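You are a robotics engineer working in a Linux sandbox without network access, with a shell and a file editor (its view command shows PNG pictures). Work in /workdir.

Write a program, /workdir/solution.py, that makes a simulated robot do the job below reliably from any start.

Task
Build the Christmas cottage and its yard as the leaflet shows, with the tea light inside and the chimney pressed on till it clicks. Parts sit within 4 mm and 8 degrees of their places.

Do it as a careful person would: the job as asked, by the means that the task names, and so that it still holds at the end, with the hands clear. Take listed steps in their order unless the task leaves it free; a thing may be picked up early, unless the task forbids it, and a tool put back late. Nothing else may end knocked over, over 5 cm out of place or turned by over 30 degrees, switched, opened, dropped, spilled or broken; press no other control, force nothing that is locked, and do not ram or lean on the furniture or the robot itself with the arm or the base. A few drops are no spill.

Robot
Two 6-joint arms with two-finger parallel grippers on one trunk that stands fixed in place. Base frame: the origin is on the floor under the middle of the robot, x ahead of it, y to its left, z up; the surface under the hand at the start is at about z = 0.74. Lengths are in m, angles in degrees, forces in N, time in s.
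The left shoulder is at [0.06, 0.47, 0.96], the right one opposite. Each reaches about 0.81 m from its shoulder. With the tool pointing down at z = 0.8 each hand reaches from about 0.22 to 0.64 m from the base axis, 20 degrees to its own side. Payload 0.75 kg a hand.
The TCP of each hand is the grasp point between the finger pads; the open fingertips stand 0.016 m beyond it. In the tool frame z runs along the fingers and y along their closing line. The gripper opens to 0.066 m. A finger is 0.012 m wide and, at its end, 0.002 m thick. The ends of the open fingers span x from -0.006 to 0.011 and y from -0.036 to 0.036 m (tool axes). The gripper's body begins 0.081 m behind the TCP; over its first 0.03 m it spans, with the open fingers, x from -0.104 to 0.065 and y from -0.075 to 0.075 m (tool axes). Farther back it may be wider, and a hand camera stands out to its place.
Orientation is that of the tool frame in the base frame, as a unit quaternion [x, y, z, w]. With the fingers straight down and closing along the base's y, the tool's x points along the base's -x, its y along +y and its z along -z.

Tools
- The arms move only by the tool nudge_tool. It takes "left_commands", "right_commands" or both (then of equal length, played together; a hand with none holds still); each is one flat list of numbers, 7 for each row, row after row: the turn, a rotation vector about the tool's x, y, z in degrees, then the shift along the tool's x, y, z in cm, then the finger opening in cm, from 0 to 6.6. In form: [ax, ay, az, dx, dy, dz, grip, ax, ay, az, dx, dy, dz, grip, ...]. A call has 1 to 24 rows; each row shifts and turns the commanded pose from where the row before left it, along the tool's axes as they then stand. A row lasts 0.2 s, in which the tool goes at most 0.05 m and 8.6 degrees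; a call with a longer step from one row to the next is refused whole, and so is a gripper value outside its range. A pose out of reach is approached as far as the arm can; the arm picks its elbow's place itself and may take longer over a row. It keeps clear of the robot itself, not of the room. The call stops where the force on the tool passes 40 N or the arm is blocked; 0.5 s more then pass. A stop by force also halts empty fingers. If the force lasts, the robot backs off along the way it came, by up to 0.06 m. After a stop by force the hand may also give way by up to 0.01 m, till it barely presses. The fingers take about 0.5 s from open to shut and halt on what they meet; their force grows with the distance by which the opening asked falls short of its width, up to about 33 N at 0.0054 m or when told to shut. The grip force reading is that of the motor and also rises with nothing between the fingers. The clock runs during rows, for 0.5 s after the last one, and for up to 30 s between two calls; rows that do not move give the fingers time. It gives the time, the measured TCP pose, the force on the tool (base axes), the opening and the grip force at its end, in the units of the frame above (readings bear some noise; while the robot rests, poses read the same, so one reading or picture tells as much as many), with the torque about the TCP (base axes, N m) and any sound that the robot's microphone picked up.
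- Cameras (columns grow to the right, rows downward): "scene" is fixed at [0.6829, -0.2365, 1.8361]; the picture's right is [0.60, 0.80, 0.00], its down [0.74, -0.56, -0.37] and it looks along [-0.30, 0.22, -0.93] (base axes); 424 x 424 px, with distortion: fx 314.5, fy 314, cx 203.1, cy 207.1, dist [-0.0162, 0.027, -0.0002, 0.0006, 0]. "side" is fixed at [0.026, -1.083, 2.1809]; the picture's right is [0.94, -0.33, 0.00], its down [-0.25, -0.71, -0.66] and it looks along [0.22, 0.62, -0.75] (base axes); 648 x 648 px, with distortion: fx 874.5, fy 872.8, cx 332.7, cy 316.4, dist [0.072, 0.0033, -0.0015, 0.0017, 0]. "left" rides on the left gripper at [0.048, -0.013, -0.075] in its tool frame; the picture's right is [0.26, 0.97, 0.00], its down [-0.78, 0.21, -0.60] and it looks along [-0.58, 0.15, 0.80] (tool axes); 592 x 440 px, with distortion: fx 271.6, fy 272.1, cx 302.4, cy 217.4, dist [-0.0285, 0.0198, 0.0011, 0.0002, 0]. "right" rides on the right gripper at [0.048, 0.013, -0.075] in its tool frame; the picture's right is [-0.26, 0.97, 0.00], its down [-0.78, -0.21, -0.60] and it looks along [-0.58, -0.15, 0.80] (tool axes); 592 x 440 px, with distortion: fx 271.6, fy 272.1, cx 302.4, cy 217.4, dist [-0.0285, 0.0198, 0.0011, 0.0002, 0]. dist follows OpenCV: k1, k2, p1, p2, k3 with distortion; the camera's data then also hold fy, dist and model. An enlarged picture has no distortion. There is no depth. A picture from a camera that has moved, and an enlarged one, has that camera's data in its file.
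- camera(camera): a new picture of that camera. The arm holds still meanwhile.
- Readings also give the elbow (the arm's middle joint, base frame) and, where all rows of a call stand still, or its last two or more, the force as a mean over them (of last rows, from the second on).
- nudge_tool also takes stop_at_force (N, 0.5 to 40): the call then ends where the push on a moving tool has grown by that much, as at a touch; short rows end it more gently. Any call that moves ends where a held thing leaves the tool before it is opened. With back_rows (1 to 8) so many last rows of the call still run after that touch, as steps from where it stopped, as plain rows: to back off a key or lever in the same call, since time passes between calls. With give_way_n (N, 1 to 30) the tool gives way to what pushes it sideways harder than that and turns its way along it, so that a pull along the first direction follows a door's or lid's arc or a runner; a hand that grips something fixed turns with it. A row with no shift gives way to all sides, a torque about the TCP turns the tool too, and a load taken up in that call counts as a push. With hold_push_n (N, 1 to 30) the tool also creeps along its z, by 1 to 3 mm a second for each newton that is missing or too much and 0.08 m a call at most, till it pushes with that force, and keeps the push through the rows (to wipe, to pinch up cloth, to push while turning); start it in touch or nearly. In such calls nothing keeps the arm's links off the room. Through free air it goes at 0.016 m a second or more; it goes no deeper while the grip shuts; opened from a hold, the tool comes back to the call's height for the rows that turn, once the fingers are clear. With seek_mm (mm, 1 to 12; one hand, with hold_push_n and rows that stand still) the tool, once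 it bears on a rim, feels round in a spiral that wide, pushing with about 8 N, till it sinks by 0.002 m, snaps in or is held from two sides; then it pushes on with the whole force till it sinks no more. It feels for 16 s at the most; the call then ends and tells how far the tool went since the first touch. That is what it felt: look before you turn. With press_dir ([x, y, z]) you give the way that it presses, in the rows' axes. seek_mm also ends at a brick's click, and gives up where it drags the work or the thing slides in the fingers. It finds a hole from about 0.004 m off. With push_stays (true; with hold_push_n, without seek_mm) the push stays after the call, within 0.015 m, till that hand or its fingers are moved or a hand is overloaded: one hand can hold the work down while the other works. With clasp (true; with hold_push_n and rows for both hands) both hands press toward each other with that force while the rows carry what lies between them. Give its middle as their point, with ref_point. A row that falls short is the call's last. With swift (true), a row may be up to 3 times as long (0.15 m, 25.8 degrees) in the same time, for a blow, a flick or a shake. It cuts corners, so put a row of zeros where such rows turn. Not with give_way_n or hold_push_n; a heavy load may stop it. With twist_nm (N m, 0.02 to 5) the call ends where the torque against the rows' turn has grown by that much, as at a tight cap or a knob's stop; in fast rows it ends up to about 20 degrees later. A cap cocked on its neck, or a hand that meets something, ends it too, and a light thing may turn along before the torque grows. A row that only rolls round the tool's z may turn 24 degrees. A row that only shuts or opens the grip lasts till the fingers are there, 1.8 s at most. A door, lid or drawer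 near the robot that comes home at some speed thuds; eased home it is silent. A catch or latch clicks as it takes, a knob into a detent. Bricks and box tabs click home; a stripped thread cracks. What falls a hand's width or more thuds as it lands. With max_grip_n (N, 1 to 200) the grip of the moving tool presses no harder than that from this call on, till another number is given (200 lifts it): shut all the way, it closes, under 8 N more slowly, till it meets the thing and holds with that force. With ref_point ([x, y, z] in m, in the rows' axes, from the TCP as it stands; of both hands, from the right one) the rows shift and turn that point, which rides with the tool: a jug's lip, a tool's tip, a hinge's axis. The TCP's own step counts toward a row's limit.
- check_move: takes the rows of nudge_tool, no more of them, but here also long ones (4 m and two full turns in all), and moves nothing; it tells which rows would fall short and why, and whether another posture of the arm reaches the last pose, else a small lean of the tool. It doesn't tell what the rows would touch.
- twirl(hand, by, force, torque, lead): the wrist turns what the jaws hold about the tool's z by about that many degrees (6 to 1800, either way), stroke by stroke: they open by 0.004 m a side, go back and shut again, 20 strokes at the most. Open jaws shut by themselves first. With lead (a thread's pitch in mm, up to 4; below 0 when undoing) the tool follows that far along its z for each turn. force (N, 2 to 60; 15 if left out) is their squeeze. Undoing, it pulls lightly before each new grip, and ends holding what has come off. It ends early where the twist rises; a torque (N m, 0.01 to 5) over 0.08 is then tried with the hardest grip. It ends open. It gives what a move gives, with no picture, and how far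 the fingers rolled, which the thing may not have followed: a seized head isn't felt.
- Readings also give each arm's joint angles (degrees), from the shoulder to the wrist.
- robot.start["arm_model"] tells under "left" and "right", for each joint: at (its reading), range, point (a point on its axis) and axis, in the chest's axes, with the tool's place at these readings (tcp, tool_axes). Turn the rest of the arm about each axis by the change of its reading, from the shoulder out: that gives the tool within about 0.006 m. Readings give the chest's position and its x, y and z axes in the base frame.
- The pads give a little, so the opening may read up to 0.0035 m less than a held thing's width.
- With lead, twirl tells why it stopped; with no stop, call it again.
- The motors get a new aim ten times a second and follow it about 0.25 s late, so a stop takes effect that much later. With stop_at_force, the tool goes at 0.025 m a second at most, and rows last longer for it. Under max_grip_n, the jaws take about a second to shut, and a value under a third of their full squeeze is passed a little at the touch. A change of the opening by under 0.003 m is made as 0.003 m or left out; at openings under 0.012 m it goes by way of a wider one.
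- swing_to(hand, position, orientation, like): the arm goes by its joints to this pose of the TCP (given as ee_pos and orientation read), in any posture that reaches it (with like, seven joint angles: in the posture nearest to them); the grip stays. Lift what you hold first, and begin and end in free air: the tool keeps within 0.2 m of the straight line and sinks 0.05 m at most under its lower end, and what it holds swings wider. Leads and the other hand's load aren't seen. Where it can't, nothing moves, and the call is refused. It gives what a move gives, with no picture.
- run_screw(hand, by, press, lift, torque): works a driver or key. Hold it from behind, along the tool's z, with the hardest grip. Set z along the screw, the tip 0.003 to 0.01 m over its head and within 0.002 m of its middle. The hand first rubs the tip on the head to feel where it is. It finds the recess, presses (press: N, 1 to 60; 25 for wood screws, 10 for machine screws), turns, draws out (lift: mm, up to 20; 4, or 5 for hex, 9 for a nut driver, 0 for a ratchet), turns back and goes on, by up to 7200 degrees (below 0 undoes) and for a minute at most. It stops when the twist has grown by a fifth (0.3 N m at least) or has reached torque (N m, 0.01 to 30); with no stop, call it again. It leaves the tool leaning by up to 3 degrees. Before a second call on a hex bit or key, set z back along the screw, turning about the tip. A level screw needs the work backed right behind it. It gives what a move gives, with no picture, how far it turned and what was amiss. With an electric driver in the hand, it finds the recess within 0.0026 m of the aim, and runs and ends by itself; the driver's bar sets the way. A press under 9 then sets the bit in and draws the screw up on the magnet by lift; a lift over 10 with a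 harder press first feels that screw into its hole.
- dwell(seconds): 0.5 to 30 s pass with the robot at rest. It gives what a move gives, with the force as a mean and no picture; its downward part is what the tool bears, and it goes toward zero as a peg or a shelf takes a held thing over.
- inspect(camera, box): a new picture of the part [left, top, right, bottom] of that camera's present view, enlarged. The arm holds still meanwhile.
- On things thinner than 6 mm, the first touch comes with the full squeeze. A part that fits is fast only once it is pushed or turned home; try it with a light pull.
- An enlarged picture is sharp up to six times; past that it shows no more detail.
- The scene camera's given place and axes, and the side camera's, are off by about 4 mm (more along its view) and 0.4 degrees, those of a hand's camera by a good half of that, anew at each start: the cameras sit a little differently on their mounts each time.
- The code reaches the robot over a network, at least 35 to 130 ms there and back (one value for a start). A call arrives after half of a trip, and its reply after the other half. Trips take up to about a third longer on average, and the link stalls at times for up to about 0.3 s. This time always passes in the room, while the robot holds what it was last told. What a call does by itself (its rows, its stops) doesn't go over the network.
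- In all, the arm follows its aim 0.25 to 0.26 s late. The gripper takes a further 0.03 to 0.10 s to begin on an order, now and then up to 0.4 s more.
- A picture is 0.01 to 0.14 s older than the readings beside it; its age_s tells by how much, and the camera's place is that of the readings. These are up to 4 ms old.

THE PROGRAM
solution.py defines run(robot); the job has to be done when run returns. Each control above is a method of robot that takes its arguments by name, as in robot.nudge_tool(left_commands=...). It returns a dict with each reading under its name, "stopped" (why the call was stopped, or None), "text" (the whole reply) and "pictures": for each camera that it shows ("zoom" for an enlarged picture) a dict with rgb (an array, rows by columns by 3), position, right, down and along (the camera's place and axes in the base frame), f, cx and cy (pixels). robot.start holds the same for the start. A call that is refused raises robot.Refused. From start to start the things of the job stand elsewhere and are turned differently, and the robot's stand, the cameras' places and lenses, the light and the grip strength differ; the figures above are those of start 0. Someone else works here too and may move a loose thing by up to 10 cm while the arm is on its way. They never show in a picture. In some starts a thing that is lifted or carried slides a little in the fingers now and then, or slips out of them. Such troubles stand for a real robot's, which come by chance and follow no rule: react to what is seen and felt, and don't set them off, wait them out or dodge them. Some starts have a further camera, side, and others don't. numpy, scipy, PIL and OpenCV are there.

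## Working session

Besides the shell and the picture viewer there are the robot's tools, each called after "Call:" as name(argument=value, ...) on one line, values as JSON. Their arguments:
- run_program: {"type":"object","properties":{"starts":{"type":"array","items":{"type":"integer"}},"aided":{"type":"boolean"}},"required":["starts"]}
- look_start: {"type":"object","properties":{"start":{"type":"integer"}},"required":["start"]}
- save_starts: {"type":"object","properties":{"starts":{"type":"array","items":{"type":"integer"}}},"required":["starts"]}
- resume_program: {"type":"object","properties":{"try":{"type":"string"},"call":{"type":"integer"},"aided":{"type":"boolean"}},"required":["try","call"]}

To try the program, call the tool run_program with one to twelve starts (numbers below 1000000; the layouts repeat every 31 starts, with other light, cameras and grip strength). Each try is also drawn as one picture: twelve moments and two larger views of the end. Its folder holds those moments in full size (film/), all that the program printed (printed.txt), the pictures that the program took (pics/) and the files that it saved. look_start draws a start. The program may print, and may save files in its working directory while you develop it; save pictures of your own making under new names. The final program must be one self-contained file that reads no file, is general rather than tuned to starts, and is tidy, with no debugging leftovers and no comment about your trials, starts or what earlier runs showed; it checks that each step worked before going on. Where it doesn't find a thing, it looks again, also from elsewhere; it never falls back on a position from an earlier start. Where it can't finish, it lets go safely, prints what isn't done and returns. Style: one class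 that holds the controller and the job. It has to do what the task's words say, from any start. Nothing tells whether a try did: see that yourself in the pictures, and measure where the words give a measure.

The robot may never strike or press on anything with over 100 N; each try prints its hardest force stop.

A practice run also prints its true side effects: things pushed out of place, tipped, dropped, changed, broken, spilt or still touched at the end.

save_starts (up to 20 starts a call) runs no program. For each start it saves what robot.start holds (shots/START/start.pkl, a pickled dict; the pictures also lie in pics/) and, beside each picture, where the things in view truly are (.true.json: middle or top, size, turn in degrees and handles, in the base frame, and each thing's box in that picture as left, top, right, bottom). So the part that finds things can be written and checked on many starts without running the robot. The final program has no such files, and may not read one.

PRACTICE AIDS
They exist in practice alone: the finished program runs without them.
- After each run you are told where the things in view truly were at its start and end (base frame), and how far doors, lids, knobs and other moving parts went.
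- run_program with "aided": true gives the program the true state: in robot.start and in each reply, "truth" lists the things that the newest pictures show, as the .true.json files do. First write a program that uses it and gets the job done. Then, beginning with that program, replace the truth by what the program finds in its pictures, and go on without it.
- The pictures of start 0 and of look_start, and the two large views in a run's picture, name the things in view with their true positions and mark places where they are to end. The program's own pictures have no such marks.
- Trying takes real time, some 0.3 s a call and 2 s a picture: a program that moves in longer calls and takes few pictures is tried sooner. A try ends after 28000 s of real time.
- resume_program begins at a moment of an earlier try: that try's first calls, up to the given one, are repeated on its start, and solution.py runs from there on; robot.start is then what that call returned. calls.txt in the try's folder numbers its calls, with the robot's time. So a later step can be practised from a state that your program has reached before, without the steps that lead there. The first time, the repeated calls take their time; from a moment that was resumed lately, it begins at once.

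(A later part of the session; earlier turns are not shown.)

```bash
cd /workdir && cat src/a_geom.py src/b_shapes.py
```

```text
"""Builds the Christmas cottage kit with two arms."""
from types import SimpleNamespace as Record

import cv2
import numpy as np
from scipy import linalg, ndimage
from scipy.spatial import ConvexHull
from scipy.spatial.transform import Rotation

MM = 0.001
DEG = np.pi / 180
X, Y, Z = np.eye(3)


# ---------------------------------------------------------------- poses

def turn(vector):
    """The rotation matrix of a rotation vector."""
    return cv2.Rodrigues(np.asarray(vector, float))[0]


def turn_of(matrix):
    """The rotation vector of a rotation matrix."""
    return Rotation.from_matrix(matrix).as_rotvec()


def pose(rotation=None, position=(0, 0, 0)):
    result = np.eye(4)
    if rotation is not None:
        result[:3, :3] = rotation
    result[:3, 3] = position
    return result


def flat(x, y, z=0.0, yaw=0.0):
    """An upright pose, from millimetres and degrees."""
    return pose(turn(Z * yaw * DEG), np.array([x, y, z]) * MM)


def inverse(frame):
    return pose(frame[:3, :3].T, -frame[:3, :3].T @ frame[:3, 3])


def carry(frame, points):
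    return np.asarray(points) @ frame[:3, :3].T + frame[:3, 3]


def shifted(frame, by):
    return pose(frame[:3, :3], frame[:3, 3] + by)


def twisted(frame, twist):
    """The frame shifted by twist[:3] and turned about its own origin by twist[3:]."""
    return pose(turn(twist[3:]) @ frame[:3, :3], frame[:3, 3] + twist[:3])


def twist_between(first, second):
    return np.r_[second[:3, 3] - first[:3, 3], turn_of(second[:3, :3] @ first[:3, :3].T)]


def norm(vector):
    return np.linalg.norm(vector, axis=-1)


def unit(vector):
    return vector / (norm(vector)[..., None] + 1e-12)


def tip_over(first, second):
    """The shortest rotation that takes one direction into another."""
    axis = np.cross(first, second)
    return turn(unit(axis) * np.arctan2(norm(axis), first @ second))


def lever(offset):
    """The matrix that refers a twist to a point which lies at this offset."""
    result = np.eye(6)
    result[:3, 3:] = np.cross(np.eye(3), offset).T
    return result


def both(rotation):
    """The matrix that turns both halves of a twist."""
    return np.kron(np.eye(2), rotation)


def between(first, second, share):
    return twisted(first, share * twist_between(first, second))


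def yaw_of(frame):
    return np.arctan2(frame[1, 0], frame[0, 0])


# ---------------------------------------------------------------- the arms' kinematics

SIDE = {"left": 1, "right": -1}
UPPER_ARM = np.array([0.05955, 0, 0.3])
FOREARM, HAND = 0.3, 0.1997
JOINT_LOW = np.array([-175, -104, 2, -175, -105, -175]) * DEG
JOINT_HIGH = np.array([175, 70, 178, 175, 126, 175]) * DEG
DOWN = np.diag([-1.0, 1.0, -1.0])


def shoulder(hand):
    return np.array([0.06, 0.47 * SIDE[hand], 0.96])


def chain(hand, joints):
    """The tool's pose, and each joint's point and axis."""
    upward = -SIDE[hand] * Z
    rotation, position, points, axes = np.eye(3), shoulder(hand), [], []
    for angle, axis, link in zip(joints, (upward, Y, Y, upward, Y, upward),
                                 (0 * Z, UPPER_ARM, FOREARM * Z, 0 * Z, 0 * Z, HAND * Z)):
        points.append(position)
        axes.append(rotation @ axis)
        rotation = rotation @ turn(axis * angle)
        position = position + rotation @ link
    return pose(rotation, position), np.array(points), np.array(axes)


def tool_at(hand, joints):
    return chain(hand, joints)[0]


def joints_for(hand, tool):
    """The elbow-up joint angles for a tool pose, or None where it is too far."""
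    sign, upper = -SIDE[hand], norm(UPPER_ARM)
    wrist = tool[:3, 3] - HAND * tool[:3, 2] - shoulder(hand)
    cosine = (wrist @ wrist - upper ** 2 - FOREARM ** 2) / (2 * upper * FOREARM)
    if abs(cosine) > 1:
        return None
    bend, crank = np.arccos(cosine), np.arctan2(UPPER_ARM[0], UPPER_ARM[2])
    waist = np.arctan2(wrist[1], wrist[0])
    lift = (np.arctan2(norm(wrist[:2]), wrist[2]) - crank
            - np.arctan2(FOREARM * np.sin(bend), upper + FOREARM * cosine))
    rest = (turn(Z * waist) @ turn(Y * (lift + bend + crank))).T @ tool[:3, :3]
    return np.array([sign * waist, lift, bend + crank, sign * np.arctan2(rest[1, 2], rest[0, 2]),
                     np.arccos(np.clip(rest[2, 2], -1, 1)), sign * np.arctan2(rest[2, 1], -rest[2, 0])])


# ---------------------------------------------------------------- shapes, in millimetres

COLOURS = {
    "hand": (56, 56, 56), "table": (110, 122, 110), "board": (148, 132, 112), "snow": (198, 198, 198),
    "floor": (189, 167, 134), "stone": (153, 148, 142), "hole": (33, 33, 33), "brass": (174, 150, 108),
    "walnut": (87, 68, 59), "pane": (165, 136, 82), "door": (98, 46, 40), "slate": (91, 102, 94),
    "pine": (150, 128, 98), "wax": (200, 198, 188), "flame": (190, 162, 100), "brick": (128, 70, 58),
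    "iron": (58, 57, 58), "tip": (52, 52, 52), "green": (60, 76, 62), "pink": (140, 94, 92), "red": (102, 54, 52),
}
MATERIAL = {name: index for index, name in enumerate(COLOURS)}
PALETTE = np.array(list(COLOURS.values()), float)
BRISTLY = [MATERIAL[name] for name in ("green", "pink", "red")]


def solid(material, corners, traced=True):
    """A convex body: its bounding planes, its triangles, and points along its edges."""
    corners = np.asarray(corners, float) * MM
    hull = ConvexHull(corners)
    _, first, face = np.unique(np.round(hull.equations, 6) + 0.0, axis=0, return_index=True, return_inverse=True)
    planes, marks = hull.equations[first], []
    for index, triangle in enumerate(hull.simplices):
        for corner, other in enumerate(hull.neighbors[index]):
            if other > index and face[other] != face[index]:
                start, end = corners[np.delete(triangle, corner)]
                length = norm(end - start)
                count = int(np.ceil(length / (1.5 * MM)))
                marks += [np.r_[start + (end - start) * (step + 0.5) / count, (end - start) / length,
                                planes[face[index], :3], planes[face[other], :3], length / count,
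                                MATERIAL[material]] for step in range(count)]
    low, high = corners.min(0), corners.max(0)
    return Record(material=MATERIAL[material], planes=planes, corners=corners[hull.vertices], low=low, high=high,
                  middle=(low + high) / 2, radius=norm(corners - (low + high) / 2).max(), marks=np.array(marks),
                  triangles=corners[hull.simplices], normals=hull.equations[:, :3], area=hull.area, traced=traced)


def outside(body, points):
    """About how far points lie outside a convex body."""
    return (points @ body.planes[:, :3].T + body.planes[:, 3]).max(-1)


def patches(solids, count=240):
    """Samples of the outer surface, as rows of: point, normal times area, material."""
    rows, random, whole = [], np.random.default_rng(0), sum(body.area for body in solids)
    for body in solids:
        number = max(int(count * body.area / whole), 4)
        sizes = np.cumsum(norm(np.cross(*np.diff(body.triangles, axis=1).transpose(1, 0, 2))))
        chosen = np.searchsorted(sizes, (np.arange(number) + 0.5) / number * sizes[-1])
        points = np.einsum("nk,nkd->nd", random.dirichlet(np.ones(3), number), body.triangles[chosen])
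        bare = np.all([outside(other, points + 0.05 * MM * body.normals[chosen]) > 0 for other in solids], 0)
        rows.append(np.c_[points, body.normals[chosen] * body.area / number, np.full(number, body.material)][bare])
    return np.vstack(rows)


def box(material, xs, ys, zs, traced=True):
    return solid(material, [(x, y, z) for x in xs for y in ys for z in zs], traced)


def lathe(material, profile, x=0.0, y=0.0, sides=24):
    """A body of revolution, from (radius, height) pairs."""
    angles = (np.arange(sides) + 0.5) * 2 * np.pi / sides
    return solid(material, [(x + r * np.cos(a), y + r * np.sin(a), z) for r, z in profile for a in angles])


def ball(material, radius, height):
    return lathe(material, [(radius * np.cos(a), height + radius * np.sin(a)) for a in np.arange(-80, 81, 16) * DEG])


def peg(radius, x=0.0, material="pine"):
    return lathe(material, [(radius - 1, -12), (radius, -11), (radius, 0)], x, sides=16)


def bore(radius, x, y):
    return lathe("hole", [(radius, 0), (radius, 0.1)], x, y, sides=16)


def socket(x, y):
    return box("hole", (x - 5.2, x + 5.2), (y - 5.2, y + 5.2), (0, 0.1))


def slab(material, outline, thickness):
    """A flat body, from its outline in x and z."""
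    return solid(material, [(x, side * thickness / 2, z) for x, z in outline for side in (-1, 1)])


def shape(*solids):
    marks = np.vstack([body.marks for body in solids if body.traced] or [np.zeros((0, 14))])
    skin = np.vstack([body.corners for body in solids] + [body.marks[:, :3] for body in solids])
    skin = skin[np.unique(np.round(skin / (3 * MM)), axis=0, return_index=True)[1]]
    middle = (skin.min(0) + skin.max(0)) / 2
    return Record(solids=solids, points=marks[:, 0:3], along=marks[:, 3:6], faces=(marks[:, 6:9], marks[:, 9:12]),
                  length=marks[:, 12], material=marks[:, 13].astype(int),
                  lot=np.arange(len(marks)) * 0.6180339887 % 1, skin=skin, middle=middle,
                  radius=norm(skin - middle).max(), middles=np.array([body.middle for body in solids]),
                  radii=np.array([body.radius for body in solids]), patches=patches(solids))


def window(x, z, width, height):
    return [box(material, (x - width / 2 + rim, x + width / 2 - rim), (-depth, depth),
                (z - height / 2 + rim, z + height / 2 - rim)) for material, rim, depth in (("iron", 0, 2.1), ("pane", 1, 2.2))]


def flange(xs, ys):
    """A strip beside a post's groove, whose mouth flares."""
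    return solid("walnut", [(x, y, z) for x in xs for y in ys for z in (0, 65)]
                 + [(np.sign(x) * max(abs(x), 4.4), np.sign(y) * max(abs(y), 4.4), 70) for x in xs for y in ys])


def tree(colour, radius, height):
    return shape(peg(3.5), lathe("pine", [(11, 0), (11, 13)]), lathe("pine", [(2, 13), (2, 18)], sides=6),
                 lathe(colour, [(0.87 * radius, 18), (1.5, height)]))


SOCKETS = [(-53, -2), (53, -2), (53, 72), (-53, 72)]
YARD_HOLES = {"green tree": (-103, 62), "pink tree": (-100, -20), "red tree": (103, 55),
              "snowman": (92, -35), "lamp": (-35, -48)}
BOARD_HOLES = {"green tree": (-90, 95), "pink tree": (-5, 95), "red tree": (80, 95),
               "snowman": (-15, 0), "lamp": (-90, 0)}
OUTLINE = [(sx * x, sy * y) for x, y in ((130, 94), (122, 102)) for sx in (-1, 1) for sy in (-1, 1)]
STONE = [(10.3 * np.sin(a), -8 * np.cos(a)) for a in np.arange(7) * 2 * np.pi / 7]

FINGER = np.array([(x, y, z) for xs, ys, z in (((-3, 10), (-0.5, 2.5), 17.5), ((-19, 24), (2, 21), -32),
                                               ((-26, 33), (3, 29), -58), ((-22, 28), (3, 29), -90))
                   for x in xs for y in ys])
FINGERTIP = np.array([(-1.2, 0, 17.2), (8.8, 0, 17.2), (-1.2, 1.4, 17.2), (8.8, 1.4, 17.2),
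                      (-17.3, 4.2, -30), (22.3, 4.2, -30), (-17.3, 19.8, -30), (18.75, 19.8, -30)])


def fingertip(side):
    body = solid("tip", FINGERTIP * [1, side, 1])
    body.marks = body.marks[body.marks[:, 2] > -24 * MM]
    return shape(body)


SHAPES = {
    "finger": shape(solid("hand", FINGER, False)),
    "other finger": shape(solid("hand", FINGER * [1, -1, 1], False)),
    "fingertip": fingertip(1), "other fingertip": fingertip(-1),
    "palm": shape(box("hand", (-28, 30), (-76, 76), (-135, -81), False),
                  box("hand", (-106, -28), (-25, 25), (-165, -88), False),
                  box("hand", (-35, 35), (-36, 36), (-240, -135), False)),
    "lens": shape(box("hand", (30, 67), (-29, 29), (-102, -68), False)),
    "forearm": shape(box("hand", (-32, 32), (-32, 32), (-330, 30), False)),
    "backdrop": shape(box("table", (-900, 900), (-900, 900), (200, 220), False)),
    "base": shape(
        solid("snow", [(x, y, z) for x, y in OUTLINE for z in (-20, 0)]),
        box("floor", (-44, 44), (7, 63), (0, 0.1)),
        lathe("brass", [(23.5, 0), (23.5, 5)], 0, 35),
        *[solid("stone", [(x + u, y + v, z) for u, v in STONE for z in (0, 0.1)])
          for x, y in ((2, -20), (-2, -42), (2, -64), (-2, -86))],
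        *[socket(x, y) for x, y in SOCKETS],
        *[bore(3.8, x, y) for x, y in YARD_HOLES.values()],
        *[bore(3.4, x, -86) for x in (-86, -30, 30, 86)]),
    "rack": shape(box("board", (-135, 135), (-140, 140), (-18, 0)), *[socket(x, -110) for x in (-100, -34, 32, 98)]),
    "board": shape(box("board", (-135, 135), (-140, 140), (-18, 0)),
                   *[bore(3.8, x, y) for x, y in BOARD_HOLES.values()],
                   *[bore(3.4, x, y) for x in (47, 103) for y in (-50, -105)]),
    "post": shape(box("walnut", (-9, 4), (-9, 4), (0, 70)), flange((4, 9), (-9, -2.4)), flange((-9, -2.4), (4, 9)),
                  flange((2.4, 9), (2.4, 9)), box("pine", (-4.9, 4.9), (-4.9, 4.9), (-15, 0))),
    "gable": shape(slab("snow", [(-32, 0), (32, 0), (32, 80), (0, 108), (-32, 80)], 4),
                   *window(0, 42, 18, 24), *window(0, 82, 12, 14)),
    "window wall": shape(box("snow", (-48, 48), (-2, 2), (0, 70)),
                         *[body for x in (-28, 0, 28) for body in window(x, 37.5, 16.5, 24.5)]),
    "door wall": shape(box("snow", (-48, 48), (-2, 2), (0, 70)), box("door", (-11, 11), (-3, 3), (1, 48)),
                       *[body for x in (-29, 29) for body in window(x, 37.5, 16.5, 24.5)]),
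    "roof": shape(*[solid("slate", [(x, side * y, z) for x in (-70, 70) for y, z in ((58.5, 0), (60.5, 2.5), (0, 50.5), (0, 46))])
                    for side in (-1, 1)],
                  box("walnut", (-70, 70), (-7, 7), (46, 61)), lathe("pine", [(3.5, 61), (3.5, 71), (2.5, 72)], sides=16)),
    "chimney": shape(lathe("brick", [(9, 0), (9, 28)]), lathe("snow", [(10.5, 28), (10.5, 33)])),
    "tea light": shape(lathe("wax", [(19, 0), (19, 18)]),
                       lathe("flame", [(3, 18), (4.3, 24), (1, 36)], sides=12)),
    "green tree": tree("green", 21, 105), "red tree": tree("red", 19, 85), "pink tree": tree("pink", 17, 68),
    "snowman": shape(peg(3.5), ball("snow", 16, 15), ball("snow", 11.5, 38), lathe("red", [(10.5, 28), (10.5, 32)]),
                     lathe("iron", [(11, 47), (11, 49)]), lathe("iron", [(7, 49), (7.5, 60)])),
    "lamp": shape(peg(3.5, material="iron"), lathe("iron", [(8, 0), (7, 13), (3, 18)]),
                  lathe("iron", [(2.7, 18), (2.7, 61)], sides=12), lathe("flame", [(6.2, 61), (7.6, 76)]),
                  lathe("iron", [(9.5, 76), (9.5, 78), (1.5, 85)])),
    "fence": shape(*[box("pine", (x - 4.5, x + 4.5), (-4.5, 4.5), (0, 36)) for x in (-28, 28)],
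                   *[slab("pine", [(x - 3.5, 3), (x + 3.5, 3), (x + 3.5, 30), (x, 35), (x - 3.5, 30)], 6) for x in (-14, 0, 14)],
                   *[box("pine", (-36, 36), (-1.5, 1.5), (z - 2, z + 2)) for z in (10, 23)],
                   peg(3, -28), peg(3, 28)),
}


def thing(kind, frame, name=None):
    return Record(kind=kind, name=name or kind, shape=SHAPES[kind], pose=frame)


def fixture(body):
    """A part of the room. Only the points of other things are tried against it."""
    return Record(kind="room", name="room", pose=np.eye(4), shape=Record(
        solids=[body], skin=body.corners, middle=body.middle, radius=body.radius, middles=body.middle[None],
        radii=np.array([body.radius])))


def moved(item, frame):
    return Record(kind=item.kind, name=item.name, shape=item.shape, pose=frame)


def fingers(tool, opening):
    return [thing("finger", tool @ pose(None, Y * opening / 2)),
            thing("other finger", tool @ pose(None, -Y * opening / 2))]


def arm_things(hand, tool, opening):
    """The fingers, the palm, the forearm and the camera of an arm whose tool is there."""
    wrist = tool[:3, 3] - HAND * tool[:3, 2]
    joints = joints_for(hand, tool)
    elbow = shoulder(hand) if joints is None else chain(hand, joints)[1][2]
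    return fingers(tool, opening) + [thing("palm", tool), thing("forearm", pose(tip_over(Z, unit(wrist - elbow)), wrist)),
                                     thing("lens", tool)]


def gap(first, second, limit):
    """About how far apart two groups of things are, up to a limit."""
    for one in first:
        for other in second:
            if (norm(carry(one.pose, one.shape.middle) - carry(other.pose, other.shape.middle))
                    > one.shape.radius + other.shape.radius + limit):
                continue
            for hull, probe in ((one, other), (other, one)):
                points = carry(inverse(hull.pose) @ probe.pose, probe.shape.skin)
                low, high = points.min(0), points.max(0)
                for body in hull.shape.solids:
                    if np.all(low < body.high + limit) and np.all(high > body.low - limit):
                        near = points[np.all((points < body.high + limit) & (points > body.low - limit), 1)]
                        if len(near):
                            limit = min(limit, outside(body, near).min())
                            if limit <= 0:
                                return limit
    return limit
```

```bash
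cd /workdir && cat src/c_vision.py
```

```text
# ---------------------------------------------------------------- seeing

def view_of(picture):
    """A picture with its camera's data. The pose's axes are right, down and along."""
    left, _, right = np.linalg.svd(np.array([picture["right"], picture["down"], picture["along"]]).T)
    return Record(rgb=np.asarray(picture["rgb"], np.float32), pose=pose(left @ right, picture["position"]),
                  focal=np.array([picture["f"], picture.get("fy", picture["f"])]),
                  centre=np.array([picture["cx"], picture["cy"]]), dist=np.array(picture["dist"]) if "dist" in picture else None,
                  size=np.array(np.shape(picture["rgb"])[1::-1]))


def project(view, points):
    local = (points - view.pose[:3, 3]) @ view.pose[:3, :3]
    plane = local[..., :2] / np.maximum(local[..., 2:], 1e-4)
    if view.dist is not None:
        k1, k2, p1, p2, k3 = view.dist
        x, y = plane[..., 0], plane[..., 1]
        r = np.minimum(x * x + y * y, 2.5)
        gain = 1 + r * (k1 + r * (k2 + r * k3))
        plane = np.stack([x * gain + 2 * p1 * x * y + p2 * (r + 2 * x * x),
                          y * gain + 2 * p2 * x * y + p1 * (r + 2 * y * y)], -1)
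    return plane * view.focal + view.centre


def in_view(view, pixels, border=2):
    return np.all((pixels >= border) & (pixels <= view.size - 1 - border), -1)


def colours_at(image, pixels):
    """Interpolated colours at an array of pixels with at least two leading dimensions."""
    rows = np.ascontiguousarray(np.clip(pixels, -9, 9999).reshape(len(pixels), -1, 2), np.float32)
    return cv2.remap(image, rows, None, cv2.INTER_LINEAR,
                     borderMode=cv2.BORDER_REPLICATE).reshape(pixels.shape[:-1] + image.shape[2:])


def cast(things, eye, rays):
    """How far each ray goes, and the material that it meets (-1 for none)."""
    depth, material = np.full(len(rays), np.inf), np.full(len(rays), -1)
    for item in things:
        toward = carry(item.pose, item.shape.middle) - eye
        passing = np.flatnonzero(toward @ toward - (rays @ toward) ** 2 < (item.shape.radius + 0.003) ** 2)
        if not len(passing):
            continue
        origin, local = carry(inverse(item.pose), eye), rays[passing] @ item.pose[:3, :3]
        toward = item.shape.middles - origin
        near = (toward ** 2).sum(1)[:, None] - (toward @ local.T) ** 2 < item.shape.radii[:, None] ** 2
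        for index in np.flatnonzero(near.any(1)):
            body, chosen = item.shape.solids[index], passing[near[index]]
            slope = body.planes[:, :3] @ local[near[index]].T
            reach = -(body.planes[:, :3] @ origin + body.planes[:, 3])[:, None] / np.where(np.abs(slope) < 1e-9, 1e-9, slope)
            enter = np.where(slope < 0, reach, -np.inf).max(0)
            leave = np.where(slope >= 0, reach, np.inf).min(0)
            hit = (enter < leave) & (enter > 0) & (enter < depth[chosen])
            depth[chosen[hit]], material[chosen[hit]] = enter[hit], body.material
    return depth, material


def outline(view, things, targets, spacing=4.0):
    """Points on the targets' visible edges, with the colours to be expected on their two sides."""
    eye, found = view.pose[:3, 3], []
    for index, item in enumerate(targets):
        model = item.shape
        sight = carry(inverse(item.pose), eye) - model.points
        front = [(face * sight).sum(1) > 0 for face in model.faces]
        seen = model.length * norm(np.cross(model.along, unit(sight))) * view.focal[0] / norm(sight)
        keep = (front[0] != front[1]) & (model.lot * spacing < seen)
        found.append(np.c_[carry(item.pose, model.points[keep]), model.along[keep] @ item.pose[:3, :3].T,
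                           model.material[keep], np.full(keep.sum(), index)])
    found = np.vstack(found)
    found = found[in_view(view, project(view, found[:, :3]), 4) & ((found[:, :3] - eye) @ view.pose[:3, 2] > 0.02)]
    points, own = found[:, :3], found[:, 6].astype(int)
    distance, rays = norm(points - eye), unit(points - eye)
    across = unit(np.cross(rays, found[:, 3:6]))
    step = 1.2 / view.focal[0] * across
    depth, material = cast(things, eye, unit(np.vstack([rays - step, rays + step, rays - 3 * step, rays + 3 * step, rays])))
    depth, material = depth.reshape(5, -1), material.reshape(5, -1)
    expected = PALETTE[material[:2]]
    contrast = np.log(expected[1] + 20) - np.log(expected[0] + 20)
    keep = ((material[:2] == own).any(0) & (material[:4] > 0).all(0) & (norm(contrast) > 0.12)
            & (depth[4] > distance - 1.5 * MM))
    points = points - np.outer(own == MATERIAL["hole"], Z * 1.2 * MM)
    pixel = np.maximum(distance / view.focal[0], np.isin(own, BRISTLY) * MM)
    return Record(points=points[keep], across=across[keep], pixel=pixel[keep], contrast=contrast[keep],
                  step=(expected[1] - expected[0])[keep], owner=found[keep, 7].astype(int))


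def edge_slopes(edges, targets, directions):
    """How far the targets' twists take each edge point along a direction of its own."""
    origins = np.array([item.pose[:3, 3] for item in targets])[edges.owner]
    slopes = np.zeros((len(origins), len(targets), 6))
    slopes[np.arange(len(origins)), edges.owner] = np.c_[directions, np.cross(edges.points - origins, directions)]
    return slopes.reshape(len(origins), 6 * len(targets))


def find_edges(view, edges, reach):
    """For each edge point: how many pixels across it the picture's edge lies, and how sure that is."""
    pixels = project(view, edges.points)
    stride = project(view, edges.points + edges.across * edges.pixel[:, None]) - pixels
    sideways = stride[:, ::-1] * [1, -1]
    offsets = np.arange(-np.ceil(reach) - 4, np.ceil(reach) + 4.1, 0.5)
    grid = (pixels[:, None, None] + offsets[:, None, None] * stride[:, None, None]
            + np.array([-1.2, 0, 1.2])[:, None] * sideways[:, None, None])
    profile = colours_at(view.rgb, grid).mean(2)
    slope = 2 * ndimage.gaussian_filter1d(profile, 1.8, axis=1, order=1, mode="nearest")
    relative = slope / (ndimage.gaussian_filter1d(profile, 3, axis=1, mode="nearest") + 20)
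    agreeing = (relative * unit(edges.contrast)[:, None]).sum(2)
    strength = (agreeing - 0.4 * np.sqrt(np.maximum((relative ** 2).sum(2) - agreeing ** 2, 0)))
    strength = np.clip(strength / (0.14 * norm(edges.contrast)[:, None]), 0, 1)
    rise = (slope * unit(edges.step)[:, None]).sum(2)
    peak = (rise >= np.roll(rise, 1, 1)) & (rise > np.roll(rise, -1, 1)) & (np.abs(offsets) <= reach)
    share = np.clip(rise / np.maximum((rise * peak).max(1, keepdims=True), 1e-6), 0, 1)
    merit = peak * strength * np.sqrt(share) * np.exp(-(offsets / reach) ** 2)
    rows, best = np.arange(len(pixels)), np.clip(merit.argmax(1), 1, len(offsets) - 2)
    low, top, high = (rise[rows, best + shift] for shift in (-1, 0, 1))
    offset = offsets[best] + 0.25 * np.clip((high - low) / np.maximum(2 * top - low - high, 1e-6), -1, 1)
    return offset, strength[rows, best] ** 2 * (merit[rows, best] > 0.1) * in_view(view, pixels, 3)


def align(views, others, targets, spread, start, reaches):
    """Twists the targets, within their joint covariance, till their edges lie on the pictures' edges.

    Gives the twists, their new covariance, and for each target how many edge points were to be seen and found.
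    """
    stiffness, change = linalg.block_diag(np.linalg.inv(spread), 1 / 0.3 ** 2), np.r_[start, 0]
    for reach in reaches:
        placed = [moved(item, twisted(item.pose, twist)) for item, twist in zip(targets, change[:-1].reshape(-1, 6))]
        rows = [np.zeros((0, len(change) + 3))]
        for view in views:
            edges = outline(view, others + placed, placed)
            if len(edges.points):
                slopes = edge_slopes(edges, placed, edges.across / edges.pixel[:, None])
                offset, sure = find_edges(view, edges, reach)
                rows.append(np.c_[slopes, np.sign(edges.step.sum(1)), offset + slopes @ change[:-1], sure, edges.owner])
        rows = np.vstack(rows)
        slopes, (offset, sure, owner) = rows[:, :-3], rows[:, -3:].T
        for width in np.geomspace(reach, max(reach / 4, 1.0), 5):
            weight = sure / (1 + ((offset - slopes @ change) / width) ** 2) ** 2 / (1.5 * width) ** 2
            system = slopes.T @ (slopes * weight[:, None]) + stiffness
            change = np.linalg.solve(system, slopes.T @ (weight * offset))
    hits = (sure > 0.1) & (np.abs(offset - slopes @ change) < 1.6)
    seen, found = (np.bincount(owner.astype(int), weights, len(targets)) for weights in (None, hits))
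    return Record(change=change[:-1], spread=np.linalg.inv(system)[:-1, :-1], seen=seen, found=found)


def search(view, others, targets, spread, trials=3000):
    """The targets' twists, within their joint covariance, at which their edges agree best with the picture."""
    edges = outline(view, others + targets, targets)
    if len(edges.points) < 6:
        return np.zeros(len(spread))
    edges = Record(**{name: values[::len(edges.points) // 250 + 1] for name, values in vars(edges).items()})
    root = np.linalg.cholesky(spread)
    slopes = edge_slopes(edges, targets, edges.across / edges.pixel[:, None]) @ root
    power, axes = np.linalg.eigh(slopes.T @ slopes / len(slopes))
    sizes = np.sqrt(np.maximum(power[-6:], 1e-9))
    axes, pixels = root @ axes[:, -6:] / sizes, project(view, edges.points)
    rates = np.stack([project(view, edges.points + MM * axis) - pixels for axis in np.eye(3)], -1) / MM
    drift = np.stack([edge_slopes(edges, targets, rates[:, row]) @ axes for row in (0, 1)], 1)
    stride = np.einsum("nij,nj->ni", rates, edges.across * edges.pixel[:, None])
    spans, best, step = 3 * sizes, np.zeros((1, 6)), np.inf
    while step > 2 and spans.max() > 3:
        step = 2.0
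        while np.prod(2 * (spans // step) + 1) * len(best) > trials:
            step *= 1.1
        tries = (best[:, None] + lattice(*zip(np.eye(6) * step, (spans // step).astype(int)))).reshape(-1, 6)
        image = np.log(cv2.GaussianBlur(view.rgb, (0, 0), 0.7 * step) + 20)
        places = pixels + (drift @ tries.T).transpose(2, 0, 1)
        rise = colours_at(image, places + 1.2 * step * stride) - colours_at(image, places - 1.2 * step * stride)
        agreeing = (rise * unit(edges.contrast)).sum(2)
        other = np.sqrt(np.maximum((rise ** 2).sum(2) - agreeing ** 2, 0))
        scores = np.clip((agreeing - 0.7 * other) / (0.6 * norm(edges.contrast)), 0, 1).mean(1)
        best = tries[np.argsort(-scores * np.exp(-norm(tries / sizes) ** 2 / 80))[:4]]
        spans = np.minimum(spans, 0.7 * step)
    return axes @ best[0]


def lattice(*steps):
    """All sums of whole multiples of some twists, each given as (twist, greatest multiple)."""
    counts = np.meshgrid(*[np.arange(-count, count + 1) for _, count in steps])
    return sum(count.reshape(-1, 1) * np.asarray(twist) for count, (twist, _) in zip(counts, steps))


def spread_of(shift, angle):
    """A covariance, from millimetres and degrees (each one number or one for each axis)."""
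    return np.diag(np.r_[np.ones(3) * shift * MM, np.ones(3) * angle * DEG] ** 2)



# ---------------------------------------------------------------- finding things by their colours

HUE_AXES = np.array([[0.333, 0.333, 0.333], [0.707, 0, -0.707], [-0.408, 0.816, -0.408]], np.float32)
BEARINGS = unit(Rotation.create_group("I").apply([0.3, 0.15, 1]))


def evidence(view, things, step=2):
    """For each material: how much better it explains each pixel than the known things do, from -1 to 1."""
    pixels = np.stack(np.meshgrid(*[np.arange(0.0, size, step) for size in view.size]), -1)
    lens = np.array([[view.focal[0], 0, view.centre[0]], [0, view.focal[1], view.centre[1]], [0, 0, 1]])
    plane = cv2.undistortPoints(pixels.reshape(-1, 1, 2), lens, view.dist)[:, 0]
    depth, material = (values.reshape(pixels.shape[:2]) for values in
                       cast(things, view.pose[:3, 3], unit(np.c_[plane, np.ones(len(plane))]) @ view.pose[:3, :3].T))
    colour, palette = np.log(cv2.GaussianBlur(view.rgb, (0, 0), 0.8)[::step, ::step] + 20), np.log(PALETTE + 20, dtype=np.float32)
    green = np.where(material > 0, colour @ [-1, 2, -1], -1)
    table = np.median(colour[green > np.percentile(green[material > 0], 82)], axis=0)
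    colour, palette = (colour - table + palette[MATERIAL["table"]]) @ HUE_AXES.T, palette @ HUE_AXES.T
    light, warmth, verdure = (colour[..., axis, None] - palette[:, axis] for axis in range(3))
    tinge = (warmth ** 2 + verdure ** 2) / (0.025 + 0.15 * norm(palette[:, 1:])) ** 2
    own_light, own_tinge = (np.take_along_axis(values, np.maximum(material, 0)[..., None], -1)[..., 0] for values in (light, tinge))
    plain = (material > 0) * np.exp(-own_tinge / 2 - (own_light / 0.4) ** 2)
    shade = ndimage.gaussian_filter(plain * own_light, 15) / (ndimage.gaussian_filter(plain, 15) + 0.02)
    cost = np.log1p(((light - shade[..., None]) / 0.22) ** 2 + tinge)
    known = np.full(depth.shape, 2.2)
    for index in np.unique(material[material > 0]):
        known = np.where(ndimage.maximum_filter(material == index, 5), np.minimum(known, cost[..., index]), known)
    gain = np.clip(known[..., None] - cost, -1, 1)
    gain[cost[..., MATERIAL["hand"]] < known] *= 0.2
    return Record(view=view, step=step, gain=gain, cost=cost, 
                  depth=np.where(ndimage.maximum_filter(material == 0, 7) | (material < 0), 0, depth))


def cells(proof, points):
    """Where points lie in the evidence, and whether they are in plain view there."""
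    pixels = project(proof.view, points)
    column, row = np.moveaxis((np.clip(pixels, 0, proof.view.size - 2) / proof.step + 0.5).astype(int), -1, 0)
    return row, column, in_view(proof.view, pixels) & (norm(points - proof.view.pose[:3, 3]) < proof.depth[row, column] + 0.01)


def surface_of(members, most=400):
    """Samples of some things' surface about its middle, in the first one's frame, and from which bearings they show."""
    members = [moved(member, inverse(members[0].pose) @ member.pose) for member in members]
    rows = np.vstack([np.c_[carry(member.pose, rows[:, :3]), rows[:, 3:6] @ member.pose[:3, :3].T, rows[:, 6]]
                      for member in members for rows in [member.shape.patches]])
    marks = np.cumsum(norm(rows[:, 3:6]) ** 0.5)
    chosen, counts = np.unique(np.searchsorted(marks, np.linspace(0, marks[-1], most)), return_counts=True)
    points, areas = rows[chosen, :3], rows[chosen, 3:6] * (counts / norm(rows[chosen, 3:6]) ** 0.5 * marks[-1] / most)[:, None]
    bare = [(cast(members, eye, unit(points - eye))[0] > norm(points - eye) - 2 * MM) | (areas @ eye < 0) for eye in 2 * BEARINGS]
    middle = np.average(points, 0, norm(areas))
    return Record(middle=middle, points=points - middle, areas=areas, material=rows[chosen, 6].astype(int), bare=np.array(bare))


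def fitness(proofs, surface, turns, places, every=1, least=-1):
    """For each pose of a surface: the area that speaks for it less that which speaks against, and all that shows."""
    points = surface.points[::every] @ turns.transpose(0, 2, 1) + places[:, None]
    scores, areas = 0, 0
    for proof in proofs:
        toward = np.einsum("nij,ni->nj", turns, unit(proof.view.pose[:3, 3] - places))
        row, column, plain = cells(proof, points)
        area = np.maximum(toward @ surface.areas[::every].T, 0) * (plain & surface.bare[(toward @ BEARINGS.T).argmax(1), ::every])
        scores = scores + (area * np.maximum(proof.gain[row, column, surface.material[::every]], least)).sum(1)
        areas = areas + area.sum(1)
    return scores, areas


def ground(supports, points):
    """The height of the table or the board under each point."""
    height = np.zeros(points.shape[:-1])
    for item in supports:
        top, local = item.shape.solids[0], carry(inverse(item.pose), points)[..., :2]
        over = np.all((local > top.low[:2]) & (local < top.high[:2]), -1)
        height = np.maximum(height, over * (item.pose[2, 3] + top.high[2]))
    return height


def likely_poses(proofs, members, supports, region, stances):
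    """The most likely poses of a thing that rests somewhere in a region, best first, each with its score."""
    random, model, surface = np.random.default_rng(0), members[0].shape, surface_of(members)
    skin = model.skin[np.r_[np.unique((model.skin @ BEARINGS.T).argmax(0)), 0:len(model.skin):len(model.skin) // 30]]
    skin, pace = skin - surface.middle, max(model.radius / 6, 6 * MM)

    def rated(turns, spots, sinks, every=1):
        spots = np.c_[spots, np.zeros(len(spots))]
        points = skin @ turns.transpose(0, 2, 1) + spots[:, None]
        floor = ground(supports, spots)
        spots[:, 2] = (ground(supports, points) - points[..., 2]).max(1) - sinks
        scores, areas = fitness(proofs, surface, turns, spots, every)
        perched = np.where(turns[:, 2, 2] > 0.9999, 0.012, spots[:, 2] - floor)
        return spots, scores - 5 * perched * np.abs(scores), scores / (areas + 1e-9)

    grid = np.stack(np.meshgrid(*[np.arange(low, high, pace) for low, high in region], [0], indexing="ij"), -1).squeeze(2)
    grid[..., 2] = ground(supports, grid) + min(-skin[:, 2].min(), 0.025)
    rough, _ = fitness(proofs, surface, np.tile(np.eye(3), (grid.size // 3, 1, 1)), grid.reshape(-1, 3), 8, 0)
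    rough = ndimage.gaussian_filter(rough.reshape(grid.shape[:2]), 1)
    peaks = (rough * (rough == ndimage.maximum_filter(rough, 7))).ravel()
    found = []
    for peak in [index for index in np.argsort(-peaks)[:4] if peaks[index] > 0.3 * peaks.max()]:
        turns, sinks = (np.repeat(values, 8, 0) for values in stances)
        spots = grid.reshape(-1, 3)[peak, :2] + random.normal(size=(len(turns), 2)) * pace
        scores = rated(turns, spots, sinks, 4)[1].reshape(-1, 8)
        ranking = np.argsort(-scores.max(1))
        best = np.union1d(ranking[:8], ranking[stances[0][ranking, 2, 2] > 0.9999][:2])
        best, rows = 8 * best + scores[best].argmax(1), 24 * np.arange(len(best))
        for scale in np.geomspace(1.2, 0.12, 9):
            turns, spots, sinks = (np.repeat(values[best], 24, 0) for values in (turns, spots, sinks))
            noise = random.normal(size=(len(turns), 5)) * scale * (np.arange(len(turns)) % 24 > 0)[:, None]
            noise[:, 2:4] *= turns[:, 2:, 2] < 0.9999
            turns, spots = Rotation.from_rotvec(noise[:, 2:] * 12 * DEG).as_matrix() @ turns, spots + noise[:, :2] * pace
            places, scores, shares = rated(turns, spots, sinks, 2 if scale > 0.4 else 1)
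            best = rows + scores.reshape(-1, 24).argmax(1)
        found += [Record(pose=pose(turns[row], places[row] - turns[row] @ surface.middle), score=scores[row], share=shares[row])
                  for row in best]
    return sorted(found, key=lambda option: -option.score)
```

```bash
cd /workdir && cat src/d_control.py
```

```text
# ---------------------------------------------------------------- the controller and the job

SAG = np.array([[0, 1.45, 0.45, 0, 0.1, 0], [0, 2, 1, 0, 0, 0]]) * DEG                  # at half a metre's reach, and per metre
PLAY = np.array([[0.16, 1.25, 0.4, 0.04, 0.15, 0.12], [0, 1.5, 0.3, 0, 0, 0]]) * DEG  # half the dead band, likewise
BREAKAWAY = np.array([0.15, 0.1, 0.3, 0.3, 0.4, 0.3]) * DEG                           # the step that takes up all the play
SCATTER = np.array([0.05, 0.17, 0.3, 0.1, 0.18, 0.1]) * DEG                           # of the lag, from move to move
OFFSETS, STAND, LOCAL, MOUNT = (slice(start, start + 6) for start in range(0, 24, 6))
LOCAL_SPREAD = spread_of(1.5, 0.35)
WIDE = 0.066
TABLE_TOP = 0.74
FINEST = 0.28 * MM                                            # the size of a pixel past which enlarging is of no use
PADS = np.array([2.5, 0, 4]) * MM                             # the middle of the pads, in the tool frame


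def part(points, width, entry, spins=(0, 180), turns=1, play=8):
    """How a kind of part is handled.

    points: where the pads may take it; width: how wide it is there; entry: how far over its seat it begins to
    go in; spins: from where it can be taken; turns: in how many ways round it fits; play: the room left
    to each finger. Millimetres and degrees.
    """
    return Record(points=np.array(points) * MM, width=width * MM, entry=entry * MM, spins=spins, turns=turns,
                  play=play * MM, round=turns > 4)


PARTS = {
    "post": part([(0, 0, 58)], 18, 15, spins=(0, 90, 180, 270)),
    "gable": part([(0, 0, 88)], 4, 70, turns=2),
    "window wall": part([(0, 0, 60)], 4, 70, turns=2),
    "door wall": part([(0, 0, 63)], 4, 70, turns=2),
    "roof": part([(0, 0, 61)], 14, 45, turns=2),
    "fence": part([(0, 0, 23)], 6, 12, turns=2),
    "tea light": part([(0, 0, 21)], 38, 7, spins=(0,), turns=24, play=7),
    "chimney": part([(0, 0, 24)], 21, 12, spins=(0,), turns=24),
    "green tree": part([(0, 0, 70)], 22, 12, spins=(0,), turns=24),
    "red tree": part([(0, 0, 55)], 22, 12, spins=(0,), turns=24),
    "pink tree": part([(0, 0, 42)], 22, 12, spins=(0,), turns=24),
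    "snowman": part([(0, 0, 42)], 23, 12, spins=(0,), turns=24),
    "lamp": part([(0, 0, 78)], 19, 12, spins=(0,), turns=24),
}


BOARDS = ("base", "board", "rack")
SEATED = spread_of(np.array([0.6, 0.6, 0.3]), np.array([0.7, 0.7, 1.5]))
STOCK = {
    "rack": [*[(f"post {index + 1}", "post", (x, -110)) for index, x in enumerate((-100, -34, 32, 98))],
             ("gable 1", "gable", (-85, 10)), ("gable 2", "gable", (-85, 85)),
             ("door wall", "door wall", (-65, -50)), ("window wall", "window wall", (65, -50))],
    "board": [("snowman", "snowman", BOARD_HOLES["snowman"]), ("lamp", "lamp", BOARD_HOLES["lamp"]),
              ("fence 1", "fence", (75, -50)), ("fence 2", "fence", (75, -105))],
}


def stances(kind):
    """The ways in which a thing may rest: rotations, and for each how deep it sits in a hole."""
    if kind in BOARDS + ("roof",):
        ways = [(yaw, 0, 0, 0) for yaw in range(0, 360, 10)]
    else:
        spins, sink = ((0,) if PARTS[kind].round else (0, 90, 180, 270)), -SHAPES[kind].skin[:, 2].min()
        ways = [(yaw, tilt, spin, 0) for yaw in range(0, 360, 20) for tilt in (45, 90, 104, 135) for spin in spins]
        ways += [(yaw, tilt, 0, depth) for yaw in range(0, 360, 360 if PARTS[kind].round else 15)
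                 for tilt, depth in ((0, 0), (0, sink), (180, 0))]
    ways = np.array(ways, float)
    return Rotation.from_euler("ZXZ", ways[:, :3], degrees=True).as_matrix(), ways[:, 3]


def grip_pose(point, spin, tilt):
    """The tool's pose with its pads at a point. A positive tilt lowers the hand's camera."""
    rotation = turn(Z * spin * DEG) @ turn(-Y * tilt * DEG) @ DOWN
    return pose(rotation, point - rotation @ PADS)


def ways_round(frame, turns):
    return [frame @ flat(0, 0, 0, 360 * index / turns) for index in range(turns)]


class Trouble(Exception):
    """A step did not work."""


class Builder:
    """Keeps one joint estimate of the arms' errors and of all things' poses, and builds the kit by it."""

    def __init__(self, robot):
        self.robot, self.spread, self.things, self.fixed, self.arms = robot, np.zeros((0, 0)), {}, [], {}
        for hand in SIDE:
            slot = self.allot(linalg.block_diag(np.diag((np.array([1, 1.5, 1.5, 1.5, 2.5, 2.5]) * DEG) ** 2),
                                                spread_of(4, 0.4), LOCAL_SPREAD, spread_of(2.5, 0.25)))
            self.arms[hand] = Record(hand=hand, slot=slot, error=np.zeros(24), joints=None, grip=WIDE, load=None)
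        self.scene = Record(slot=self.allot(spread_of(6, 0.4)), error=np.zeros(6))
        self.read(robot.start)
        for hand, arm in self.arms.items():
            self.restart(arm)
            arm.lens = inverse(tool_at(hand, arm.joints)) @ view_of(robot.start["pictures"][hand]).pose

    # ------------------------------------------------------------ the estimate

    def allot(self, spread):
        start = len(self.spread)
        self.spread = linalg.block_diag(self.spread, spread)
        return slice(start, len(self.spread))

    def add(self, name, kind, frame, spread, parent=None):
        item = self.things[name] = thing(kind, frame, name)
        item.slot, item.holder, item.done = self.allot(spread), None, False
        self.put(item, frame, spread, parent)
        return item

    def rebind(self, item, slopes, spread):
        """From now on the item's error is these slopes times the other errors, plus one of its own."""
        rows = slopes @ self.spread
        self.spread[item.slot], self.spread[:, item.slot] = rows, rows.T
        self.spread[item.slot, item.slot] = rows @ slopes.T + spread

    def put(self, item, frame, spread, parent=None):
        """Notes that the item stands there, as far as its parent stands where it is thought to."""
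        self.rebind(item, self.slopes(parent, frame[:3, 3]), spread)
        item.pose, item.parent = frame, parent

    def loosen(self, item, spread):
        """Allows for a move of the item, and with it of all that stands on it."""
        slopes = np.zeros((len(self.spread), 6))
        for other in self.things.values():
            carrier = other
            while carrier and carrier is not item:
                carrier = carrier.parent
            if carrier:
                slopes[other.slot] = lever(other.pose[:3, 3] - item.pose[:3, 3])
        self.spread += slopes @ spread @ slopes.T

    def slopes(self, body, point):
        """How the errors move a thing, an arm's tool or nothing, as a twist at that point."""
        result = np.zeros((6, len(self.spread)))
        if body is None:
            return result
        if hasattr(body, "hand"):
            _, points, axes = chain(body.hand, body.joints + body.error[OFFSETS])
            result[:, body.slot.start:body.slot.start + 18] = np.c_[
                np.c_[np.cross(axes, point - points), axes].T, lever(point - points[0]), lever(point - body.tool[:3, 3])]
            return result
        result = self.slopes(body.holder, point)
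        if body.slot:
            result[:, body.slot] = lever(point - body.pose[:3, 3]) @ both(body.holder.tool[:3, :3] if body.holder else np.eye(3))
        return result

    def camera_slopes(self, shot, point):
        result = self.slopes(shot.arm, point)
        reach = lever(point - shot.views[0].pose[:3, 3])
        if shot.arm:
            result[:, shot.arm.slot.stop - 6:shot.arm.slot.stop] = reach @ both(shot.arm.tool[:3, :3])
        else:
            result[:, self.scene.slot] = reach
        return result

    def correct(self, slopes, expected, change, left):
        """Takes in a measurement: it changed something that had covariance `expected`, and `left` remains."""
        gain = self.spread @ slopes.T @ np.linalg.inv(expected)
        self.spread -= gain @ (expected - left) @ gain.T
        self.spread = (self.spread + self.spread.T) / 2
        change = gain @ change
        for body in [*self.arms.values(), self.scene]:
            body.error = body.error + change[body.slot]
        for item in self.things.values():
            if item.holder:
                item.hold = twisted(item.hold, change[item.slot])
            else:
                item.pose = twisted(item.pose, change[item.slot])
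        self.refresh()

    def stand(self, arm):
        foot = pose(None, shoulder(arm.hand))
        return twisted(foot, arm.error[STAND]) @ inverse(foot)

    def true_tool(self, arm, joints):
        return twisted(self.stand(arm) @ tool_at(arm.hand, joints + arm.error[OFFSETS]), arm.error[LOCAL])

    def joints_to(self, arm, tool):
        """What the joints read when the tool truly is there, or None where it can't be."""
        joints = joints_for(arm.hand, inverse(self.stand(arm)) @ twisted(tool, -arm.error[LOCAL]))
        return None if joints is None else joints - arm.error[OFFSETS]

    def refresh(self):
        for arm in self.arms.values():
            arm.tool = self.true_tool(arm, arm.joints)
            if arm.load:
                arm.load.pose = arm.tool @ arm.load.hold

    def note_joints(self, arm, reading):
        """Takes in a pose reading. What was known of the arm's local error fades as it moves on."""
        joints = joints_for(arm.hand, reading)
        if arm.joints is not None:
            keep = np.exp(-norm(joints - arm.joints) / 0.8)
            local = slice(arm.slot.start + LOCAL.start, arm.slot.start + LOCAL.stop)
            arm.error[LOCAL] *= keep
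            self.spread[local] *= keep
            self.spread[:, local] *= keep
            self.spread[local, local] += (1 - keep ** 2) * LOCAL_SPREAD
        arm.joints = joints

    def read(self, reply):
        for hand, arm in self.arms.items():
            self.note_joints(arm, pose(Rotation.from_quat(reply[hand + "_orientation"]).as_matrix(), reply[hand + "_ee_pos"]))
            arm.opening = reply[hand + "_opening"]
        self.refresh()
        return reply

    # ------------------------------------------------------------ looking

    def shoot(self, camera, box=None):
        reply = self.robot.inspect(camera=camera, box=box) if box else self.robot.camera(camera=camera)
        view = view_of(reply["pictures"]["zoom" if box else camera])
        shot = Record(camera=camera, arm=self.arms.get(camera), views=[view], given=view.pose)
        if shot.arm:
            self.note_joints(shot.arm, view.pose @ inverse(shot.arm.lens))
            self.refresh()
        return self.aimed(shot)

    def aimed(self, shot):
        """Gives the shot's views the camera's pose as it is now thought to be."""
        arm = shot.arm
        for view in shot.views:
            view.pose = arm.tool @ twisted(arm.lens, arm.error[MOUNT]) if arm else twisted(shot.given, self.scene.error)
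        return shot

    def enlarge(self, shot, points):
        """Adds an enlarged picture of those points to the shot."""
        view = shot.views[0]
        pixels = np.clip(project(view, points), 0, view.size - 1)
        finest = FINEST * view.focal[0] / norm(points.mean(0) - view.pose[:3, 3])
        size = view.size * np.clip(((np.ptp(pixels, axis=0) + 24) / view.size).max(), np.clip(finest, 1 / 6, 1), 1)
        corner = np.clip((pixels.min(0) + pixels.max(0) - size) / 2, 0, view.size - size)
        shot.views += self.shoot(shot.camera, [int(edge) for edge in (*corner, *(corner + size))]).views
        return self.aimed(shot)

    def sights(self, shot, spared=()):
        """All that may hide something in the shot."""
        names = [item.name for item in spared]
        hiding = [item for item in self.things.values() if item.name not in names] + self.fixed
        for arm in self.arms.values():
            hiding += fingers(arm.tool, arm.opening) if arm is shot.arm else arm_things(arm.hand, arm.tool, arm.opening)
        return hiding

    def fit(self, shot, targets, others=None):
        """Finds the edges of some things in the shot, near where they are expected."""
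        others, views = others or self.sights(shot, targets), self.aimed(shot).views
        slopes = np.vstack([self.slopes(item, item.pose[:3, 3]) - self.camera_slopes(shot, item.pose[:3, 3])
                            for item in targets])
        expected = slopes @ self.spread @ slopes.T + np.kron(np.eye(len(targets)), spread_of(0.15, 0.1))
        start = search(views[0], others, targets, expected)
        start = align(views[:1], others, targets, expected, start, (7, 4)).change
        result = align(views, others, targets, expected, start, (5, 2.5) if len(views) > 1 else (2.5,))
        result.slopes, result.expected, result.share = slopes, expected, result.found / np.maximum(result.seen, 1)
        return result

    def observe(self, shot, targets, others=None):
        """Corrects the estimate by those of the things that show where they are expected; gives their names."""
        while targets:
            result = self.fit(shot, targets, others)
            amiss = (result.share < 0.45) & (result.seen >= 10)
            if result.found.sum() < 15:
                break
            if not amiss.any():
                self.correct(result.slopes, result.expected, result.change, result.spread)
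                return {item.name for item, found, share in zip(targets, result.found, result.share)
                        if found >= 12 and share >= 0.55}
            targets = [item for item, bad, seen in zip(targets, amiss, result.seen) if seen and not bad]
        return set()

    def calibrate(self, arm):
        """Finds how the hand's camera sits, from the open fingertips in its picture."""
        shot = self.shoot(arm.hand)
        tips = [thing(kind, arm.tool @ pose(None, side * Y * arm.opening / 2))
                for kind, side in (("fingertip", 1), ("other fingertip", -1))]
        for tip in tips:
            tip.holder, tip.slot = arm, None
        return bool(self.observe(shot, tips, [thing("backdrop", arm.tool)]))

    # ------------------------------------------------------------ moving

    def send(self, arm, aims, rest=0, **options):
        """Plays one row for each of these joint aims, then some that stand still."""
        rows = []
        for joints in aims:
            step = inverse(arm.command) @ tool_at(arm.hand, joints)
            rows.append(np.round(np.r_[turn_of(step[:3, :3]) / DEG, step[:3, 3] * 100], 2))
            arm.command, arm.aim = arm.command @ pose(turn(rows[-1][:3] * DEG), rows[-1][3:] / 100), joints
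        rows = [[*map(float, row), round(arm.grip * 100, 2)] for row in rows + [np.zeros(6)] * rest]
        for start in range(0, len(rows), 24):
            reply = self.read(self.robot.nudge_tool(**{arm.hand + "_commands": sum(rows[start:start + 24], [])}, **options))
            if reply["stopped"]:
                self.restart(arm)
                break
        return reply

    def restart(self, arm):
        """At the start and after a stop, the robot's command is about where the tool is."""
        arm.aim, arm.command = arm.joints, tool_at(arm.hand, arm.joints)
        arm.bias, arm.doubt = np.zeros(6), np.full(6, DEG ** 2)

    def swing(self, arm, goal):
        """Takes the arm through free air to a pose, after which the robot's command is exactly known."""
        joints = joints_for(arm.hand, goal)
        self.read(self.robot.swing_to(hand=arm.hand, position=goal[:3, 3].tolist(), like=np.insert(joints / DEG, 2, 0).tolist(),
                                      orientation=Rotation.from_matrix(goal[:3, :3]).as_quat().tolist()))
        arm.aim, arm.command, arm.bias = joints, goal, np.zeros(6)

    def follow(self, arm, path, pace=0.035, rest=1, free=True, **options):
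        """Takes the joints' readings along a path, making up for their sag and play; in free air it learns the rest."""
        aims, aim, last, first = [], arm.aim, arm.joints, arm.joints
        for joints in path:
            reach = [1, norm((chain(arm.hand, joints)[1][4] - shoulder(arm.hand))[:2]) - 0.5]
            way = np.clip((joints - last) / BREAKAWAY, -1, 1)
            goal = joints - arm.bias - reach @ SAG + way * (reach @ PLAY)
            step = twist_between(tool_at(arm.hand, aim), tool_at(arm.hand, goal))
            count = int(max(norm(step[:3]) / pace, norm(step[3:]) / (7 * DEG), norm(goal - aim) / (12 * DEG))) + 1
            aims += [aim + (goal - aim) * (index + 1) / count for index in range(count)]
            aim, last = goal, joints
        reply = self.send(arm, aims, rest, **options)
        if free and not reply["stopped"]:
            arm.doubt += (0.2 * SCATTER) ** 2 + 4 * SCATTER ** 2 * min(norm(last - first), 1)
            gain = arm.doubt / (arm.doubt + SCATTER ** 2 + ((1 - np.abs(way)) * (reach @ PLAY)) ** 2)
            arm.bias, arm.doubt = arm.bias + gain * (arm.joints - last), arm.doubt * (1 - gain)
        return reply

    def line(self, arm, start, goal, pace=0.03):
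        """The joints' readings along a straight line of the tool."""
        step = twist_between(start, goal)
        count = int(max(norm(step[:3]) / pace, norm(step[3:]) / (6.5 * DEG))) + 1
        path = [self.joints_to(arm, between(start, goal, (index + 1) / count)) for index in range(count)]
        if any(joints is None for joints in path):
            raise Trouble("a place is out of reach")
        return path

    def move(self, arm, goal, pace=0.03, **options):
        return self.follow(arm, self.line(arm, arm.tool, goal, pace), pace * 1.15, **options)

    def set_grip(self, arm, opening, **options):
        arm.grip = float(np.clip(opening, 0, WIDE))
        return self.send(arm, [], 3, **options)
```

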